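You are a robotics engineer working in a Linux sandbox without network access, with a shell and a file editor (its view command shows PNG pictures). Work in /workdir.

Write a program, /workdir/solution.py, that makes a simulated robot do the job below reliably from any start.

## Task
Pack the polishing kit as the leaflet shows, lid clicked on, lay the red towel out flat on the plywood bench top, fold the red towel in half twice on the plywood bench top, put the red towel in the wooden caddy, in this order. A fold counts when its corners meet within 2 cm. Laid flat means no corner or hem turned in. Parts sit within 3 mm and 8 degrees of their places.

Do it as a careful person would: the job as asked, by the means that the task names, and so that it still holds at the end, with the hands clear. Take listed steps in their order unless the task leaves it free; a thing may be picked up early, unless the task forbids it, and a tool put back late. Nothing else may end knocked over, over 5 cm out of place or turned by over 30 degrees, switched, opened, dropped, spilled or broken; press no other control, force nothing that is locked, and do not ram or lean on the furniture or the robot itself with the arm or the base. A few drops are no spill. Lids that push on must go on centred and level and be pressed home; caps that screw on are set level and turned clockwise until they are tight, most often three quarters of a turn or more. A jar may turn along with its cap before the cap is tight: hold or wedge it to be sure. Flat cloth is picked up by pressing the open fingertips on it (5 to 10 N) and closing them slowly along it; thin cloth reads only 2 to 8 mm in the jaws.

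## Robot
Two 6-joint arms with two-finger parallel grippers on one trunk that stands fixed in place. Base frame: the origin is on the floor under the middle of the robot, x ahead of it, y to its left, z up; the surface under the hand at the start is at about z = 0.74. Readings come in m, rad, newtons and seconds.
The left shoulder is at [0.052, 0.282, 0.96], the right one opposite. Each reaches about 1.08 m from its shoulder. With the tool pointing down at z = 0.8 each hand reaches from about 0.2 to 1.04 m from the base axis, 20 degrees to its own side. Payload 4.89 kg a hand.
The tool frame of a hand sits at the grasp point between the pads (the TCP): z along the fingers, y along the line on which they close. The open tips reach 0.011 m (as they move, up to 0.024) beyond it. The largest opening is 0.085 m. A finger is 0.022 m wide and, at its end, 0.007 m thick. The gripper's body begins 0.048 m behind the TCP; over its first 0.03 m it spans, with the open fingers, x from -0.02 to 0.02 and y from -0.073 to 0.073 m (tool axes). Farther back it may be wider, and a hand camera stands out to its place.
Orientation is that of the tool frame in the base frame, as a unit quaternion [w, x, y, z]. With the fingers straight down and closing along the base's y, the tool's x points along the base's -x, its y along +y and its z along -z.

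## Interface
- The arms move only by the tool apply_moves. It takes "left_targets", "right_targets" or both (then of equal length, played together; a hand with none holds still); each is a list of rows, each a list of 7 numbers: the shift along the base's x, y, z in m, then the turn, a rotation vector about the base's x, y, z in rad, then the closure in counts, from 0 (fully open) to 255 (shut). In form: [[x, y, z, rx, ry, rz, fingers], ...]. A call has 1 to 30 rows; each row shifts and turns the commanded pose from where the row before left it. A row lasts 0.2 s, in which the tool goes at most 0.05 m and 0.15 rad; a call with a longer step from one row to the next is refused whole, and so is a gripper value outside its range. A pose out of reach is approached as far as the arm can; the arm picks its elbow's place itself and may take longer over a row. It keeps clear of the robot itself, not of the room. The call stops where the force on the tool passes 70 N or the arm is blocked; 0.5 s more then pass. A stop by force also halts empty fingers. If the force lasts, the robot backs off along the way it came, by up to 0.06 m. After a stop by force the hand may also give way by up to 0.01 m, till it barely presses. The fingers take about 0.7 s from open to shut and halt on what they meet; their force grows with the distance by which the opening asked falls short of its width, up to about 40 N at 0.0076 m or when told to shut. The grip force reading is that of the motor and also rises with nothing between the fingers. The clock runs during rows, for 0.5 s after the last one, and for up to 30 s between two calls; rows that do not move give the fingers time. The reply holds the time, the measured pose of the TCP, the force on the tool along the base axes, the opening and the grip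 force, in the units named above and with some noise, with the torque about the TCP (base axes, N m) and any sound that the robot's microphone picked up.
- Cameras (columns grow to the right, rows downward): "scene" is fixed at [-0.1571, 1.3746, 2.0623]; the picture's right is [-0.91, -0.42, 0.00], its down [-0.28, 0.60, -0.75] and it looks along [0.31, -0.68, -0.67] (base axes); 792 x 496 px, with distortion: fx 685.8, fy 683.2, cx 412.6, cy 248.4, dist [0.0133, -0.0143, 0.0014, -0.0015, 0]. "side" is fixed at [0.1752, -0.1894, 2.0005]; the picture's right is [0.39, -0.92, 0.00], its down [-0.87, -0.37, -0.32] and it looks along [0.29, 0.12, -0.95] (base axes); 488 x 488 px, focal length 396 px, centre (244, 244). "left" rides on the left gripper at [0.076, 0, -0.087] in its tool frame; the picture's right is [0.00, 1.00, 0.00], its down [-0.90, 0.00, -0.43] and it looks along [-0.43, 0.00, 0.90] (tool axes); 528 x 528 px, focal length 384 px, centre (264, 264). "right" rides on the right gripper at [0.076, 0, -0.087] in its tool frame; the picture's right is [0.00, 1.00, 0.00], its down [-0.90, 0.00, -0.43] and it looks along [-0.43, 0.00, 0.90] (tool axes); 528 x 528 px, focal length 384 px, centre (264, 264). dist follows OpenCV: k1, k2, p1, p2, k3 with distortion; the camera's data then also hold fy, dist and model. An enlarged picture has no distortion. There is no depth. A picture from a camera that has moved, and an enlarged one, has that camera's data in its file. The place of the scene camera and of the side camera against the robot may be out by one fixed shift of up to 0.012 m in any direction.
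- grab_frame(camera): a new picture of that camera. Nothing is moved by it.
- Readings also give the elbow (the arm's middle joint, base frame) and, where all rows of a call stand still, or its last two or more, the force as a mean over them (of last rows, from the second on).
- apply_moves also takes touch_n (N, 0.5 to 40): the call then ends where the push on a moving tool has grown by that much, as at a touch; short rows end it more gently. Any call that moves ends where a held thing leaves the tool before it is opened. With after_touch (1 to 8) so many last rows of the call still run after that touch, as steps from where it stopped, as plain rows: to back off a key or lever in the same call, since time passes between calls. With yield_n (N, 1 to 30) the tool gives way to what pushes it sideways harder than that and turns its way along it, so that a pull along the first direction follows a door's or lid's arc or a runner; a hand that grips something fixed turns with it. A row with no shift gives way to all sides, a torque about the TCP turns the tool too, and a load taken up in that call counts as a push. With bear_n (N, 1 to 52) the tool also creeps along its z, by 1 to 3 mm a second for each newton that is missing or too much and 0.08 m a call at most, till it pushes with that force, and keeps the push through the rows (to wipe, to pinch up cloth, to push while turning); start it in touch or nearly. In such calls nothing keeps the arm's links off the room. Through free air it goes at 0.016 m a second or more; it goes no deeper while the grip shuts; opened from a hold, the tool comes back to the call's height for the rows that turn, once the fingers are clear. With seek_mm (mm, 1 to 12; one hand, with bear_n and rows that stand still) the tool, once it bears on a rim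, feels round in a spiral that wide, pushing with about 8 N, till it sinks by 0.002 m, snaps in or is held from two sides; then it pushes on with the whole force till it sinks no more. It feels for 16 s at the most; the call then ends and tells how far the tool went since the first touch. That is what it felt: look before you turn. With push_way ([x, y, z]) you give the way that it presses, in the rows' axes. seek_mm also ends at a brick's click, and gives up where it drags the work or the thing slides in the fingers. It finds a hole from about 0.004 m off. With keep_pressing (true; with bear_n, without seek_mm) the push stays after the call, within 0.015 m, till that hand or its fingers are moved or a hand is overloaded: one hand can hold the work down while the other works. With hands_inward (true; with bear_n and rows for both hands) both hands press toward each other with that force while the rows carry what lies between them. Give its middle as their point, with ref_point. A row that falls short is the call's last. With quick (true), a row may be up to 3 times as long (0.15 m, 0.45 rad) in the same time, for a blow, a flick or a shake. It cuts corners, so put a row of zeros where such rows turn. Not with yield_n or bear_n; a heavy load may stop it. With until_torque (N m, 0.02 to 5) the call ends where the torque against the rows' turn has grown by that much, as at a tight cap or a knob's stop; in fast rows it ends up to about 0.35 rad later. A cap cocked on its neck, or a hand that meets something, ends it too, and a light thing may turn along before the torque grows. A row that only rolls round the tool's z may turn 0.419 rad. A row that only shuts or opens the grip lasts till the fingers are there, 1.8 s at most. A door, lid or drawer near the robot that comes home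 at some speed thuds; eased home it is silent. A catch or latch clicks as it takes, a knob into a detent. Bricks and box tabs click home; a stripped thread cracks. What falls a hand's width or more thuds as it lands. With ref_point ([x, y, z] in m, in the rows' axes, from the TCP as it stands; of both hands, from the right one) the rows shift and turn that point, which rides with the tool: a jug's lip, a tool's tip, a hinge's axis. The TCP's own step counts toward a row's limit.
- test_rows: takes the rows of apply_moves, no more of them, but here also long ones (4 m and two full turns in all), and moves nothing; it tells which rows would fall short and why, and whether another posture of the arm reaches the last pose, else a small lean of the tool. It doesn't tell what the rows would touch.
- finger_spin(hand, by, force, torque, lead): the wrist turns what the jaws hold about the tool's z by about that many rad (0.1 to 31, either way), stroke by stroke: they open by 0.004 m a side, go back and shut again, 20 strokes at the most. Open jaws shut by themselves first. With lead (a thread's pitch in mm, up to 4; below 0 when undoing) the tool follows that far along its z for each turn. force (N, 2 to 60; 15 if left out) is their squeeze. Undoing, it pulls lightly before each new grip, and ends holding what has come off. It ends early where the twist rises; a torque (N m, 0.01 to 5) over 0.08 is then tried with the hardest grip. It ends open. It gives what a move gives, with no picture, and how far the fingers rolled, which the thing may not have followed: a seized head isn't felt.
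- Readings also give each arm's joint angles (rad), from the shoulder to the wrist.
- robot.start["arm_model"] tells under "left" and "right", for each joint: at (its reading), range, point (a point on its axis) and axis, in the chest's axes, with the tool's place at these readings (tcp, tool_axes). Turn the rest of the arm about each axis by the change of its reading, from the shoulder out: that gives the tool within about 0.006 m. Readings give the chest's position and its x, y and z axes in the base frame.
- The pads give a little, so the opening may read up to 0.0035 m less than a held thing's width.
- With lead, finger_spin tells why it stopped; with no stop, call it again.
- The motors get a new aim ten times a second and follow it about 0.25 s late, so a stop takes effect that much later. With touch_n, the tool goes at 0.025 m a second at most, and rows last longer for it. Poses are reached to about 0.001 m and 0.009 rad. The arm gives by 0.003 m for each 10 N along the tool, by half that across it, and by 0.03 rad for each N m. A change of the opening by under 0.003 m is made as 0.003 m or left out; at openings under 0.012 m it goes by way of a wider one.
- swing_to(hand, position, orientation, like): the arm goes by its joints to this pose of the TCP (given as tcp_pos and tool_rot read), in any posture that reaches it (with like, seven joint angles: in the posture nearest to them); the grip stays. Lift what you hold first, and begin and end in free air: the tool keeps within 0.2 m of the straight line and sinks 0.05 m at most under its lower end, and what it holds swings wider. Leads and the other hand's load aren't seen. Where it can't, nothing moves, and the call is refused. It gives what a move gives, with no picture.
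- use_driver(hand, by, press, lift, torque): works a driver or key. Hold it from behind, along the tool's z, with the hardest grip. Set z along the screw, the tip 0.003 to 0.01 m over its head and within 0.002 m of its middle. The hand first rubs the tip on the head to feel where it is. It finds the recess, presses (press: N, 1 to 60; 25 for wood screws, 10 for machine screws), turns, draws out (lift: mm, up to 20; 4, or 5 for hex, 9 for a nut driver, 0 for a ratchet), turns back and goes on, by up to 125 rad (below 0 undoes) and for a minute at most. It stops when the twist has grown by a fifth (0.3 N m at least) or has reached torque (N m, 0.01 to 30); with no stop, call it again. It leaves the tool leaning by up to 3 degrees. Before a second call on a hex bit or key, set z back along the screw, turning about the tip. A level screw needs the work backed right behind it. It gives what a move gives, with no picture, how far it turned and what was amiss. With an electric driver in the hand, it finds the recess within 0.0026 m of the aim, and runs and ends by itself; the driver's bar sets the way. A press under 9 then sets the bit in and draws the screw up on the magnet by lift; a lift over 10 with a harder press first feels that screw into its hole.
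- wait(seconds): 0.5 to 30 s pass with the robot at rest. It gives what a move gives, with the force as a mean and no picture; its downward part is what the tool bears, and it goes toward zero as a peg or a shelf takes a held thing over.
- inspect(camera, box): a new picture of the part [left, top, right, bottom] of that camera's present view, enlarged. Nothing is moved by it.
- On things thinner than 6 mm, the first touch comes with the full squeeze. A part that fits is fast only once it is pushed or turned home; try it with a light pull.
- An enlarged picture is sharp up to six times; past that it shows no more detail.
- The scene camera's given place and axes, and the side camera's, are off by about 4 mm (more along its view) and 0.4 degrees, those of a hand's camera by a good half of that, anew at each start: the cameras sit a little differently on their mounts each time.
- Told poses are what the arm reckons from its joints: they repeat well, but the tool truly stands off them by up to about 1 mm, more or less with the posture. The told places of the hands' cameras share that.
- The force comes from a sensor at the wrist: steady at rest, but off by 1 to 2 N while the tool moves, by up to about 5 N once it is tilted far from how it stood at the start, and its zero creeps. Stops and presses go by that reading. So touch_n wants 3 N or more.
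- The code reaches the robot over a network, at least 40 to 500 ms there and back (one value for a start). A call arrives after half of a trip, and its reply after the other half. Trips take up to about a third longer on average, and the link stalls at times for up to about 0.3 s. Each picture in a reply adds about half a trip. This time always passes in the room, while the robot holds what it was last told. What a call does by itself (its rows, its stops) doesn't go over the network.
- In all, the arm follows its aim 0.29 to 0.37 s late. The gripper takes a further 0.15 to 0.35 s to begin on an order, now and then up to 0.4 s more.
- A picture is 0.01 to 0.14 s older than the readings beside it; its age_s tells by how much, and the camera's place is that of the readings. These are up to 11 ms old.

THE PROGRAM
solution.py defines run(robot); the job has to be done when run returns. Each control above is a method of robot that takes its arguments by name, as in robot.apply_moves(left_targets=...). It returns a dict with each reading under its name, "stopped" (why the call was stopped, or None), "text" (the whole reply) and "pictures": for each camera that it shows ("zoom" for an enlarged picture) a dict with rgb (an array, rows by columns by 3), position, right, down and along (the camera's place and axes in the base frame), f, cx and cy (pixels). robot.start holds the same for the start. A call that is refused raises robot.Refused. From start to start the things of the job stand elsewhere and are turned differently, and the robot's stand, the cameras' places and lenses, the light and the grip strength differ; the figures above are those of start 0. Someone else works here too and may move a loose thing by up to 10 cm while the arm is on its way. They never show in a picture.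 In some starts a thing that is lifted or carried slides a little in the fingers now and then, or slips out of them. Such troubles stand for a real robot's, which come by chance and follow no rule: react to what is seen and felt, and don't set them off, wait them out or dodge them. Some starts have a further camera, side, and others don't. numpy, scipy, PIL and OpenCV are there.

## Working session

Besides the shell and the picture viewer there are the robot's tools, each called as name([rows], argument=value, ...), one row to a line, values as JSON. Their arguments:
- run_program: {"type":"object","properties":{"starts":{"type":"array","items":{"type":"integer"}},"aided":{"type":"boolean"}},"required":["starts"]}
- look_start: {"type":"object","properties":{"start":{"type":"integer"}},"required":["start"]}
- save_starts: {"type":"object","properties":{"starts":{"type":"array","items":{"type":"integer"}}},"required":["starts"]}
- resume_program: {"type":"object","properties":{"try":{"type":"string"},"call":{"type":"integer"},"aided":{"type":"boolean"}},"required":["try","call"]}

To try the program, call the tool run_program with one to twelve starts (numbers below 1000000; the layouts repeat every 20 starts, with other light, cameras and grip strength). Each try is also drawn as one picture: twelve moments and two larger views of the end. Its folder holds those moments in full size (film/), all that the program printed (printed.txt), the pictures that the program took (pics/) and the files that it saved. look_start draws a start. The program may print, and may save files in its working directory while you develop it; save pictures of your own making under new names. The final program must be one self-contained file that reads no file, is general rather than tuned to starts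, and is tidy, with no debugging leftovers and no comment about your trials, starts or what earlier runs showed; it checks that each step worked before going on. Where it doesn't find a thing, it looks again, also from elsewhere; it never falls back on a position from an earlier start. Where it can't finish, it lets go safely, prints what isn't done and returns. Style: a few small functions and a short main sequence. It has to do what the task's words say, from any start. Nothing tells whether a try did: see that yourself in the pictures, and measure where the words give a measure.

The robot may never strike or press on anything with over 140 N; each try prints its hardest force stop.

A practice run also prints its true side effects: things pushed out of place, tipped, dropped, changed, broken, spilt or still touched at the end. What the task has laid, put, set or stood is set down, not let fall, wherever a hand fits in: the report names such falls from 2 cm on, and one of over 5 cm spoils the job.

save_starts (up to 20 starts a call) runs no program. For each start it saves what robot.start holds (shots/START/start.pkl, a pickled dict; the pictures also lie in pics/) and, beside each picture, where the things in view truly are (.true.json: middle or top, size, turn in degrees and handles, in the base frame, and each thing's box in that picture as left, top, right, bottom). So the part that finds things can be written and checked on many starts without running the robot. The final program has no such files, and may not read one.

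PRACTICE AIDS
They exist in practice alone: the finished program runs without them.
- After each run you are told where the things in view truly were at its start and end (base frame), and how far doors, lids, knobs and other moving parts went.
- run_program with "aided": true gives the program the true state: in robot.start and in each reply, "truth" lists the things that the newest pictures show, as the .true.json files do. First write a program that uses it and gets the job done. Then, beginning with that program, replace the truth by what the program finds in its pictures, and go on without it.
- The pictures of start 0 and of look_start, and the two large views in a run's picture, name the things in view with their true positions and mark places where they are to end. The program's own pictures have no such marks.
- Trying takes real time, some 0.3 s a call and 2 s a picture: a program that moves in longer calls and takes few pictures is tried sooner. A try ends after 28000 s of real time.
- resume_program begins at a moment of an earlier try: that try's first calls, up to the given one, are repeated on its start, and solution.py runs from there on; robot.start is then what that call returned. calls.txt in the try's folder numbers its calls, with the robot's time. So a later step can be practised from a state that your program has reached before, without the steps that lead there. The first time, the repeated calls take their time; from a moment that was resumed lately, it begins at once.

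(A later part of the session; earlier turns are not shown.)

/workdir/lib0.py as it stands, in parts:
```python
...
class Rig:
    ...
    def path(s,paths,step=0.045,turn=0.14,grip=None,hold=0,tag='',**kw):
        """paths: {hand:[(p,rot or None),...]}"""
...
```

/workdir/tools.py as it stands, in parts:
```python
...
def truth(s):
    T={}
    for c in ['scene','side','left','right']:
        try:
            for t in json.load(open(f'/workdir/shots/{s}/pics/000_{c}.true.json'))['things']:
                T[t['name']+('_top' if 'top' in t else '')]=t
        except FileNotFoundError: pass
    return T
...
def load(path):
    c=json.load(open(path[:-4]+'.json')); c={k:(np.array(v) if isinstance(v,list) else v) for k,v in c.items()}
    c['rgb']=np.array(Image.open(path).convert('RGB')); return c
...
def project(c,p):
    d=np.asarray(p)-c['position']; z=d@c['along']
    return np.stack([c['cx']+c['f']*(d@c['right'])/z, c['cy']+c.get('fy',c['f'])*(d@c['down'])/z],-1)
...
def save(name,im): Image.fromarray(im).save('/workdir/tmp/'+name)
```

```bash
cd /workdir && ls && cat src/a_motion.py && cat devlib.py && cat exp.py && cat tools.py
```

```text
devlib.py
exp.py
lib0.py
pics
runs
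sheet.py
sheets.py
shots
solution.py
src
start0
tmp
tools.py
"""Pack the polishing kit, spread the red towel, fold it twice and lay it in the caddy.

A pose is [x, y, z, yaw, pitch, roll] of a TCP in the base frame; at zero angles the fingers point
down and close along y. Lengths are in metres, angles in radians.
"""
from dataclasses import dataclass, field
from itertools import product

import cv2
import numpy as np
from scipy import ndimage
from scipy.optimize import least_squares
from scipy.spatial.transform import Rotation

LEFT, RIGHT = HANDS = ("left", "right")
SIDE = {LEFT: 1, RIGHT: -1}
DOWN = Rotation.from_quat([0, 1, 0, 0])
UP = np.array([0.0, 0.0, 1.0])
BENCH = 0.74
OPEN = 0.085
LENS = np.array([0.076, 0.0, -0.087])       # hand camera, in the tool frame
PARKED = {LEFT: (0.36, 0.46, 1.05, 0, 0, 0), RIGHT: (0.40, -0.30, 1.05, 0, 0, 0)}


class Trouble(Exception):
    """A step did not work."""


# ---------------------------------------------------------------- geometry

def unit(v):
    return np.asarray(v, float) / np.linalg.norm(v)


def across(v):
    """The level vector a quarter turn to the left of v."""
    return np.array([-v[1], v[0]])


def heading(angle):
    return np.array([np.cos(angle), np.sin(angle)])


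def bearing(v):
    return np.arctan2(v[1], v[0])


def at(xy, height=0.0):
    """The point at this height over the bench."""
    return np.array([xy[0], xy[1], BENCH + height])


def attitude(angles):
    return Rotation.from_euler("ZYX", angles) * DOWN


def posed(point, offset, angles):
    """The pose that brings a point of the tool frame (offset) to a point of the base frame."""
    return np.r_[point - attitude(angles).apply(np.array(offset, float)), angles]


def shifted(pose, shift):
    return np.r_[pose[:3] + shift, pose[3:]]


def tip_reach(width):
    """How far the fingertips stand beyond the TCP at this opening."""
    return np.sqrt(0.0575 ** 2 - (width / 2 - 0.0055) ** 2) - 0.033


def wrist_of(hand, pose):
    """Spare reach of the arm at this pose, and the centres of its wrist housings."""
    along = attitude(pose[3:]).apply(UP)
    shoulder = np.array([0.06, 0.42 * SIDE[hand], 0.96])
    third = pose[:3] - 0.242 * along
    span = third - shoulder
    swing = bearing(span) + SIDE[hand] * np.arcsin(min(1, 0.134 / np.hypot(*span[:2])))
    normal = np.r_[across(heading(swing)), 0]
    back = -unit(np.cross(along, normal))
    second = third + 0.1 * back
    first = second + 0.134 * SIDE[hand] * normal
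    housings = [third, second + 0.02 * back, first + 0.015 * SIDE[hand] * normal]
    return 0.817 - np.linalg.norm(first - shoulder), np.array(housings)


# ---------------------------------------------------------------- motion

class Arms:
    """Moves the hands along waypoints, always starting from where they are measured to be."""

    def __init__(self, robot):
        self.robot = robot
        self.now = robot.start
        self.asked = {hand: OPEN if self.width(hand) > 0.08 else 0.0 for hand in HANDS}

    def pose(self, hand):
        turn = Rotation.from_quat(np.roll(self.now[hand + "_tool_rot"], -1))
        return np.r_[self.now[hand + "_tcp_pos"], (turn * DOWN.inv()).as_euler("ZYX")]

    def width(self, hand):
        return self.now[hand + "_grip_width"]

    def force(self, hand):
        return np.array(self.now[hand + "_force"])

    def send(self, steps, widths, **options):
        """Play steps and openings for each hand; tell whether all of them ran."""
        rows = {hand + "_targets": np.c_[steps[hand], 255 * (1 - np.array(widths[hand]) / OPEN)].tolist()
                for hand in steps}
        for first in range(0, len(next(iter(rows.values()))), 30):
            chunk = {name: part[first:first + 30] for name, part in rows.items()}
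            self.now = self.robot.apply_moves(**chunk, **options)
            if self.now["stopped"]:
                return False
        return True

    def move(self, paths, step=0.04, width=None, rest=0, **options):
        """Lead the hands together through their waypoints, at most `step` a row."""
        tracks = {hand: [self.pose(hand)] for hand in paths}
        for goals in zip(*paths.values()):
            legs = [np.array(goal, float) - tracks[hand][-1] for hand, goal in zip(paths, goals)]
            count = 1 + int(max(max(np.linalg.norm(leg[:3]) / step,
                                    np.abs(leg[3:]).sum() / min(0.14, 6 * step + 0.02)) for leg in legs))
            for hand, leg in zip(paths, legs):
                tracks[hand] += list(tracks[hand][-1] + np.outer(np.arange(1, count + 1) / count, leg))
        steps, widths = {}, {}
        for hand, track in tracks.items():
            track = np.array(track + track[-1:] * rest)
            turns = attitude(track[:, 3:])
            steps[hand] = np.c_[np.diff(track[:, :3], axis=0), (turns[1:] * turns[:-1].inv()).as_rotvec()]
            if width is not None:
                self.asked[hand] = width
            widths[hand] = [self.asked[hand]] * len(steps[hand])
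        return self.send(steps, widths, **options)

    def go(self, hand, *waypoints, **options):
        return self.move({hand: waypoints}, **options)

    def settle(self, hand, pose):
        """Correct the last fraction of a millimetre; tell whether the pose is reached."""
        for _ in range(3):
            if np.linalg.norm(self.pose(hand)[:3] - pose[:3]) < 0.0003:
                break
            self.go(hand, pose, step=0.01, rest=1)
        return np.linalg.norm(self.pose(hand)[:3] - pose[:3]) < 0.001

    def jaws(self, hands, width, rows=1, **options):
        """Change the opening evenly over some rows while the hands stand still."""
        widths = {hand: np.linspace(self.asked[hand], width, rows + 1)[1:] for hand in hands}
        self.asked.update(dict.fromkeys(hands, width))
        return self.send({hand: np.zeros((rows, 6)) for hand in hands}, widths, **options)

    def raise_by(self, hands, height, **options):
        return self.move({hand: [shifted(self.pose(hand), height * UP)] for hand in hands}, **options)

    def travel(self, goals, over=0.12, **options):
        """Rise until the TCPs are `over` the bench, cross, and come down to the goals."""
        paths = {}
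        for hand, goal in goals.items():
            ends = [self.pose(hand), np.array(goal, float)]
            paths[hand] = [shifted(end, max(0, BENCH + over - end[2]) * UP) for end in ends] + ends[1:]
        return self.move(paths, **options)


# ---------------------------------------------------------------- keeping clear

@dataclass
class Room:
    """What has been seen of the surroundings."""
    front: float = 0.3                      # x of the bench's near edge
    wall: float = -0.58                     # y of the bench's right edge, where the wall begins
    leaflet: float = 0.8                    # x of the leaflet's foot
    caddy: np.ndarray = None                # x, y, yaw
    things: dict = field(default_factory=dict)   # name: (x, y, radius, top)

    def gaps(self, points, ignore=()):
        """For each point, its distance from the nearest obstacle."""
        x, y, z = points.T
        gaps = [y - self.wall, 0.8 * (self.leaflet - x) + 0.58 * (z - BENCH)]
        for name, (cx, cy, radius, top) in self.things.items():
            if name not in ignore:
                gaps.append(np.maximum(np.hypot(x - cx, y - cy) - radius, z - BENCH - top))
        if self.caddy is not None and "caddy" not in ignore:
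            beyond = np.abs(to_caddy(self.caddy, points[:, :2])) - CADDY_HALF
            gaps.append(np.maximum(beyond.max(axis=1), z - BENCH - CADDY_TOP))
        return np.min(gaps, axis=0)

    def clearance(self, hand, pose, width, ignore=()):
        """The least room left to hand and wrist at this pose; spare reach counts as room too."""
        half, tip = width / 2, tip_reach(width)
        balls = [(x, s * y, z, r) for s in (-1, 1) for x, y, z, r in [
            (-0.008, half + 0.004, tip - 0.004, 0.004), (0.008, half + 0.004, tip - 0.004, 0.004),
            (0, half + 0.004, tip - 0.022, 0.011), (0, half + 0.012, tip - 0.045, 0.016),
            (0, 0.05, -0.065, 0.024)]]
        balls = np.array(balls + [(0, 0, -0.07, 0.025), (0, 0, -0.12, 0.045), (0.085, 0, -0.1, 0.03)])
        spare, housings = wrist_of(hand, pose)
        fingers = self.gaps(pose[:3] + attitude(pose[3:]).apply(balls[:, :3]), ignore) - balls[:, 3]
        return min(spare - 0.005, fingers.min(), self.gaps(housings, ignore).min() - 0.06)

    def best_pose(self, hand, options, width, ignore=(), enough=0.02):
        """Of (pose, cost) options, the cheapest one that leaves room; and its worth."""
        worths = [min(self.clearance(hand, pose, width, ignore), enough) - cost for pose, cost in options]
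        return options[int(np.argmax(worths))][0], max(worths)


CADDY_HALF = np.array([0.118, 0.155])
CADDY_TOP = 0.030
BLOCK_TOP = 0.027


def to_caddy(caddy, xy):
    along = heading(caddy[2])
    return (xy - caddy[:2]) @ np.c_[along, across(along)]


def from_caddy(caddy, xy):
    along = heading(caddy[2])
    return caddy[:2] + np.asarray(xy) @ np.array([along, across(along)])


import pickle
np.set_printoptions(precision=4, suppress=True, linewidth=150)
def thing(truth,name,key='centre'):
    truth=truth['things'] if isinstance(truth,dict) else truth
    return next((t for t in truth if t['name']==name and key in t),None)
TAB=np.array([[0.523, 0.196], [0.634, 0.195], [0.689, 0.226], [0.667, 0.217], [0.682, 0.221], [0.768, 0.096], [0.776, 0.108], [0.695, 0.205], [0.719, 0.257], [0.753, 0.137], [0.558, 0.226], [0.668, 0.24], [0.733, 0.164], [0.69, 0.194], [0.577, 0.262], [0.735, 0.186], [0.553, 0.244], [0.629, 0.244], [0.753, 0.157], [0.653, 0.263]])
def layout(t): return int(np.argmin(np.linalg.norm(TAB-t['centre'][:2],axis=1)))
def project(c,p):
    d=np.asarray(p)-c['position']; z=d@c['along']
    return np.stack([c['cx']+c['f']*(d@c['right'])/z, c['cy']+c.get('fy',c['f'])*(d@c['down'])/z],-1)
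def run(robot):
    arms=Arms(robot); T=robot.start['truth']; b=thing(T,'plywood bench top','top')['top']
    room=Room(front=b[0]-0.34,wall=b[1]-0.595,leaflet=b[0]+0.1)
    c=thing(T,'wooden caddy'); room.caddy=np.array([*c['centre'][:2],np.radians(c['yaw'])])
    log={}
    def shot(tag,p=None,half=90):
        k=robot.grab_frame(camera='right')['pictures']['right']; log[tag]=k
        if p is not None:
            u,v=project(k,p); log[tag+'_z']=robot.inspect(camera='right',box=[int(x) for x in (max(0,u-half),max(0,v-half),u+half,v+half)])['pictures']['zoom']
    if layout(thing(T,'red towel'))==14:
        k=robot.start['pictures']['side']
        for n in ['wax tin','tin lid','round waxing brush','phial of polish','carnauba stick']:
            u,v=project(k,thing(T,n)['centre']); log['side '+n]=robot.inspect(camera='side',box=[int(x) for x in (u-30,v-30,u+30,v+30)])['pictures']['zoom']
    arms.move({LEFT:[PARKED[LEFT]],RIGHT:[(0.48,-0.3,1.2,0,0,0)]},rest=1); shot('o0')
    arms.go(RIGHT,(room.front+0.15,-0.3,1.2,0,0,0),rest=1); shot('o1')
    arms.go(RIGHT,(room.front+0.1,0.0,1.17,0,-0.05,0),rest=1); shot('o2')
    LOOK=(0.04,0,0.12)
    def look(tag,p,yaw):
        o=[(posed(p,LOOK,(y,t,0)),0.03*abs(t)+0.003*abs(y-yaw)) for y in np.arange(-2.2,2.21,0.2) for t in np.arange(-0.6,0.61,0.1)]
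        pose,w=room.best_pose(RIGHT,o,OPEN)
        arms.go(RIGHT,pose,rest=2); e=np.abs(arms.pose(RIGHT)-pose).max()
        if e>0.01 or arms.now['stopped']: print(tag,pose,w,e,arms.now['stopped'])
        shot(tag,p)
    for n in ['wax tin','tin lid','round waxing brush','phial of polish','carnauba stick']:
        t=thing(T,n)
        if t is None: continue
        for i,y in enumerate([-1.6,0,1.6] if n=='wax tin' else [0.]): look(f'{n} {i}',np.array([*t['centre'][:2],t['foot_top_z'][1]]),y)
    for i,x in enumerate([-.0765,-.0135,.0415,.0895]): look(f'socket {i}',at(from_caddy(room.caddy,[x,0.112]),BLOCK_TOP),0.)
    pickle.dump(log,open('log.pkl','wb'))
import json,pickle,numpy as np,cv2
def truth(s):
    T={}
    for c in ['scene','side','left','right']:
        try:
            for t in json.load(open(f'/workdir/shots/{s}/pics/000_{c}.true.json'))['things']:
                T[t['name']+('_top' if 'top' in t else '')]=t
        except FileNotFoundError: pass
    return T
def start(s): return pickle.load(open(f'/workdir/shots/{s}/start.pkl','rb'))
import glob
from PIL import Image
def load(path):
    c=json.load(open(path[:-4]+'.json')); c={k:(np.array(v) if isinstance(v,list) else v) for k,v in c.items()}
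    c['rgb']=np.array(Image.open(path).convert('RGB')); return c
def pics(run,pat=''): return sorted(glob.glob(f'/workdir/runs/{run}*/pics/*{pat}*.png'))
def project(c,p):
    d=np.asarray(p)-c['position']; z=d@c['along']
    return np.stack([c['cx']+c['f']*(d@c['right'])/z, c['cy']+c.get('fy',c['f'])*(d@c['down'])/z],-1)
def rect(c,o,ux,uy,nx,ny,res,z):
    X,Y=np.meshgrid((np.arange(nx)-nx/2)*res,(np.arange(ny)-ny/2)*res)
    P=np.asarray(o)[:2]+X[...,None]*ux+Y[...,None]*uy; P=np.dstack([P,np.full(X.shape,z)])
    uv=project(c,P).astype(np.float32)-0.5
    return cv2.remap(c['rgb'],uv[...,0],uv[...,1],cv2.INTER_LINEAR)
def save(name,im): Image.fromarray(im).save('/workdir/tmp/'+name)
```

```bash
cd /workdir && cat sheet.py sheets.py; ls runs | tail -20; ls runs/011_start14 runs/011_start14/pics | head -80; nproc; free -g
```

```text
import sys,glob
from PIL import Image,ImageDraw
# usage: sheet.py rundir pattern cols size [from [to]]
run=sorted(glob.glob(f'/workdir/runs/{sys.argv[1]}*'))[-1]
pats=sys.argv[2].split(','); cols=int(sys.argv[3]); sz=int(sys.argv[4])
lo=int(sys.argv[5]) if len(sys.argv)>5 else 1; hi=int(sys.argv[6]) if len(sys.argv)>6 else 9999
fs=sorted(f for p in pats for f in glob.glob(f'{run}/pics/*{p}*.png') if lo<=int(f.split('/')[-1].split('_')[0])<=hi)
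W=Image.new('RGB',(cols*sz,sz*((len(fs)+cols-1)//cols)))
for i,f in enumerate(fs):
    im=Image.open(f).convert('RGB'); im.thumbnail((sz,sz)); ImageDraw.Draw(im).text((3,3),f.split('/')[-1][:-4],fill=(0,255,255)); W.paste(im,((i%cols)*sz,(i//cols)*sz))
W.save('/workdir/tmp/sheet.png'); print(run,len(fs),W.size)
import sys,glob
from PIL import Image,ImageDraw
# usage: sheets.py runs(comma) patterns size [lo [hi]] : one row per run
pats=sys.argv[2].split(','); sz=int(sys.argv[3])
lo=int(sys.argv[4]) if len(sys.argv)>4 else 1; hi=int(sys.argv[5]) if len(sys.argv)>5 else 9999
rows=[]
for r in sys.argv[1].split(','):
  for run in sorted(glob.glob(f'/workdir/runs/{r}*')):
    rows.append((run,sorted(f for p in pats for f in glob.glob(f'{run}/pics/*{p}*.png') if lo<=int(f.split('/')[-1].split('_')[0])<=hi)))
W=Image.new('RGB',(max(len(f) for _,f in rows)*sz,sz*len(rows)))
for j,(run,fs) in enumerate(rows):
  for i,f in enumerate(fs):
    im=Image.open(f).convert('RGB'); im.thumbnail((sz,sz)); ImageDraw.Draw(im).text((3,3),run.split('/')[-1]+' '+f.split('/')[-1][:-4],fill=(0,255,255)); W.paste(im,(i*sz,j*sz))
W.save('/workdir/tmp/sheet.png'); print(W.size)
005_start2
005_start7
005_start8
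006_start1
006_start2
006_start7
006_start8
007_start1
007_start11
007_start2
007_start9
008_start0
011_start14
011_start24
011_start36
011_start43
011_start5
011_start52
011_start7
011_start9
runs/011_start14:
calls.txt
film
film.png
log.pkl
pics
printed.txt
solution.py

runs/011_start14/pics:
000_left.json
000_left.png
000_right.json
000_right.png
000_scene.json
000_scene.png
000_side.json
000_side.png
001_zoom.json
001_zoom.png
002_zoom.json
002_zoom.png
003_zoom.json
003_zoom.png
004_zoom.json
004_zoom.png
005_zoom.json
005_zoom.png
008_right.json
008_right.png
010_right.json
010_right.png
013_right.json
013_right.png
015_right.json
015_right.png
016_zoom.json
016_zoom.png
019_right.json
019_right.png
020_zoom.json
020_zoom.png
023_right.json
023_right.png
024_zoom.json
024_zoom.png
026_right.json
026_right.png
028_zoom.json
028_zoom.png
030_right.json
030_right.png
031_zoom.json
031_zoom.png
034_right.json
034_right.png
035_zoom.json
035_zoom.png
037_right.json
037_right.png
038_zoom.json
038_zoom.png
041_right.json
041_right.png
042_zoom.json
042_zoom.png
044_right.json
044_right.png
045_zoom.json
045_zoom.png
048_right.json
048_right.png
049_zoom.json
049_zoom.png
051_right.json
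051_right.png
052_zoom.json
052_zoom.png
2
               total        used        free      shared  buff/cache   available
Mem:               3           0           3           0           0           3
Swap:              0           0           0
```

```bash
cd /workdir && python sheet.py 011_start14 zoom,right 7 270 1 99
```

```text
/workdir/runs/011_start14 30 (1890, 1350)
```

View /workdir/tmp/sheet.png

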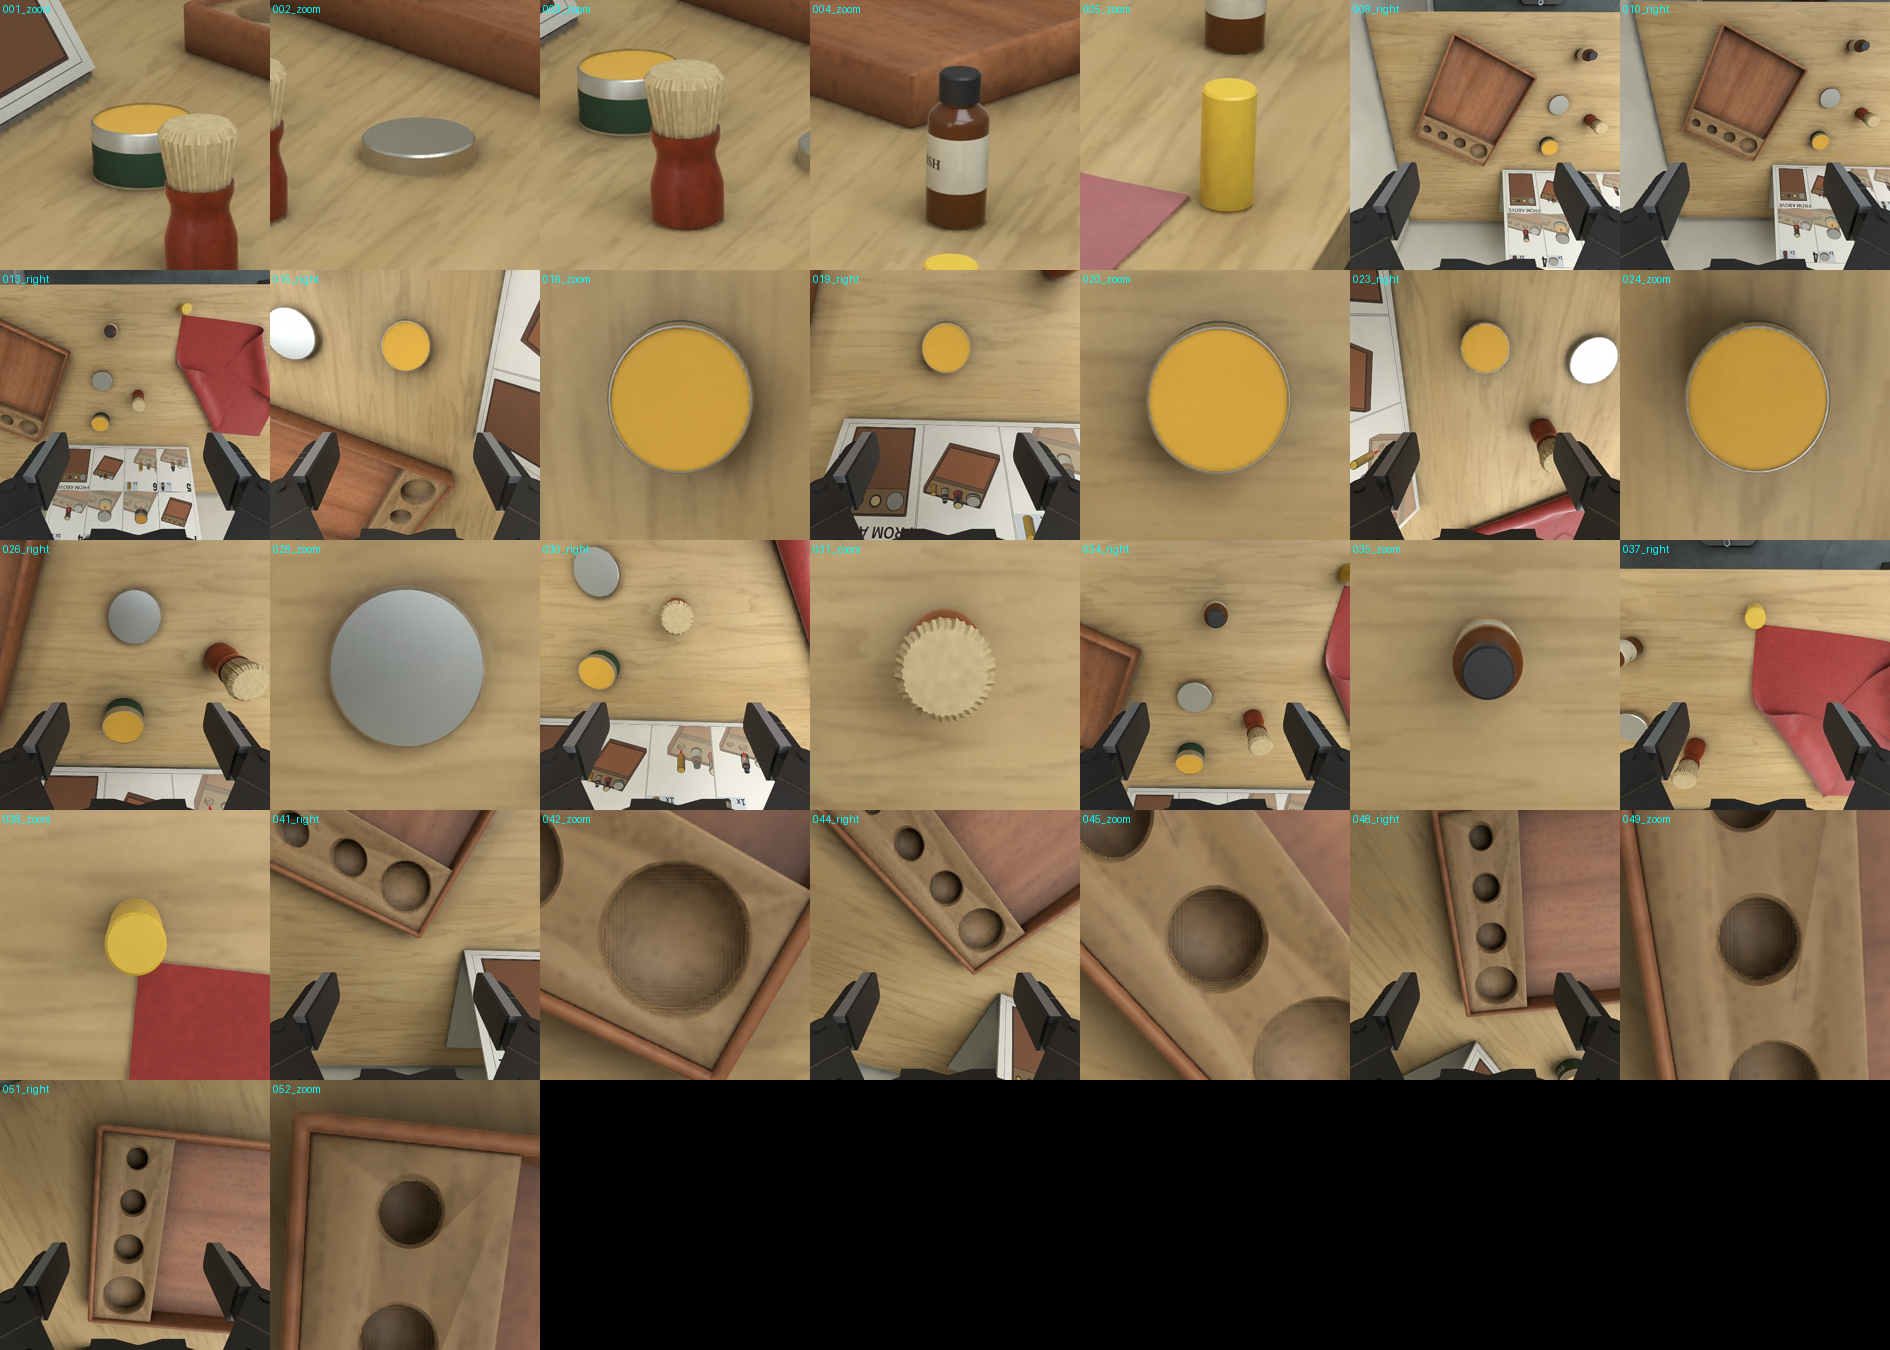

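```bash
cd /workdir && cat > sh_log.py <<'E'
import sys,glob,pickle
from PIL import Image,ImageDraw
runs=sorted(glob.glob(f'runs/{sys.argv[1]}*')); keys=sys.argv[2].split(','); sz=int(sys.argv[3])
W=Image.new('RGB',(len(runs)*sz,len(keys)*sz))
for i,r in enumerate(runs):
    L=pickle.load(open(r+'/log.pkl','rb'))
    for j,k in enumerate(keys):
        if k in L:
            im=Image.fromarray(L[k]['rgb']); im.thumbnail((sz,sz)); ImageDraw.Draw(im).text((3,3),r[5:]+' '+k,fill=(0,255,255)); W.paste(im,(i*sz,j*sz))
W.save('tmp/sheet.png')
E
python sh_log.py 011 "o0,o1,o2,tin lid 0_z,socket 0_z,socket 3_z" 240
```

```text
(no output)
```

View /workdir/tmp/sheet.png

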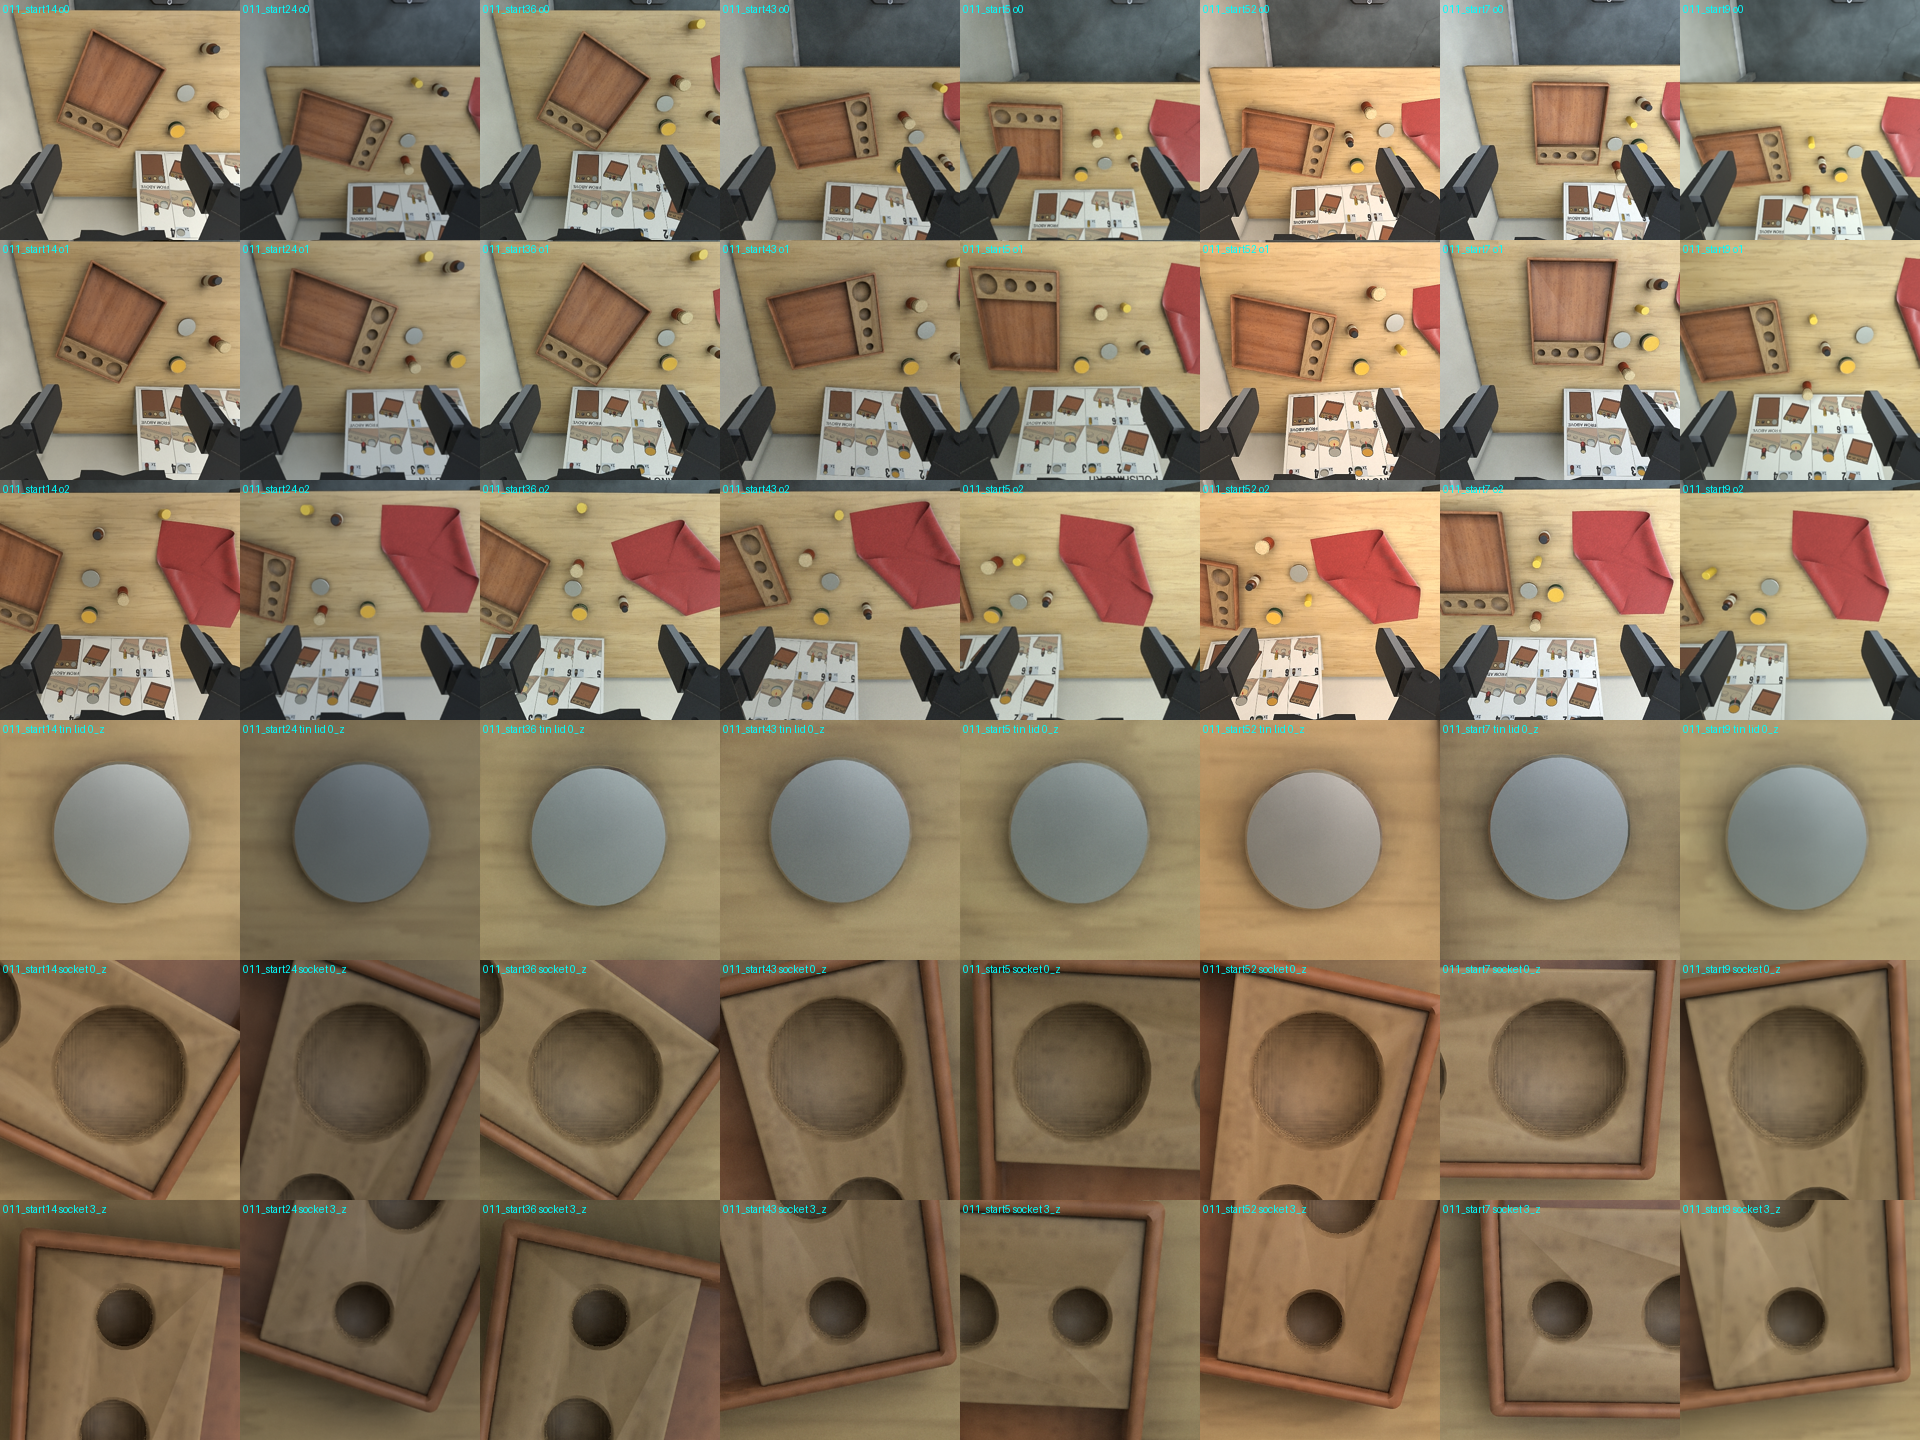

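```bash
cd /workdir && cat > tmp/prof.py <<'E'
import sys; sys.path.insert(0,'/workdir')
from tools import *
L=pickle.load(open('runs/011_start14/log.pkl','rb')); T=truth(14)
k=L['wax tin 0']; z=L['wax tin 0_z']
print({a:(np.round(b,4) if a!='rgb' else b.shape) for a,b in k.items() if a not in('model',)}); print({a:(np.round(b,4) if a!='rgb' else b.shape) for a,b in z.items()})
out=[]
for n in ['wax tin','tin lid','round waxing brush','phial of polish','carnauba stick']:
    c=L['side '+n]; c={a:np.array(b) if isinstance(b,list) else b for a,b in c.items()}; t=T[n]; print(n,t['size'],t['foot_top_z'])
    p=np.array([*t['centre'][:2],0.74]); d=p-c['position']; d[2]=0; d/=np.linalg.norm(d); s=np.array([d[1],-d[0],0])
    res=0.0002; U,V=np.meshgrid(np.arange(-175,175)*res,(440-np.arange(520))*res)
    P=p+U[...,None]*s+V[...,None]*np.array([0,0,1]); uv=project(c,P).astype(np.float32)-0.5
    im=cv2.remap(c['rgb'],uv[...,0],uv[...,1],cv2.INTER_LINEAR)
    for v in range(40,520,50): im[v,::4]=(0,255,255)
    for u in range(25,350,50): im[::4,u]=(0,255,255)
    out.append(im)
print(c['position'],np.degrees(np.arctan2(c['position'][2]-0.74,np.linalg.norm((p-c['position'])[:2]))))
save('prof.png',np.hstack(out))
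E
python tmp/prof.py
```

```text
{'position': array([ 0.696 , -0.0693,  0.9773]), 'right': array([ 0.9997, -0.0265,  0.0026]), 'down': array([-0.025 , -0.9018,  0.4314]), 'along': array([-0.0091, -0.4314, -0.9021]), 'f': np.float64(384.5), 'cx': np.float64(264.0), 'cy': np.float64(264.0), 'age_s': np.float64(0.05), 'rgb': (528, 528, 3)}
{'position': array([ 0.6959, -0.0693,  0.9774]), 'right': array([ 0.9997, -0.0263,  0.0026]), 'down': array([-0.0248, -0.9018,  0.4314]), 'along': array([-0.009 , -0.4314, -0.9021]), 'f': np.float64(1127.9), 'cx': np.float64(269.9), 'cy': np.float64(589.6), 'age_s': np.float64(0.025), 'rgb': (528, 528, 3)}
wax tin [0.052, 0.052, 0.03] [0.74, 0.77]
tin lid [0.057, 0.057, 0.01] [0.74, 0.75]
round waxing brush [0.036, 0.036, 0.072] [0.74, 0.812]
phial of polish [0.028, 0.028, 0.072] [0.74, 0.812]
carnauba stick [0.022, 0.022, 0.05] [0.74, 0.79]
[0.1111 1.0808 1.2037] 24.69728128142224
```

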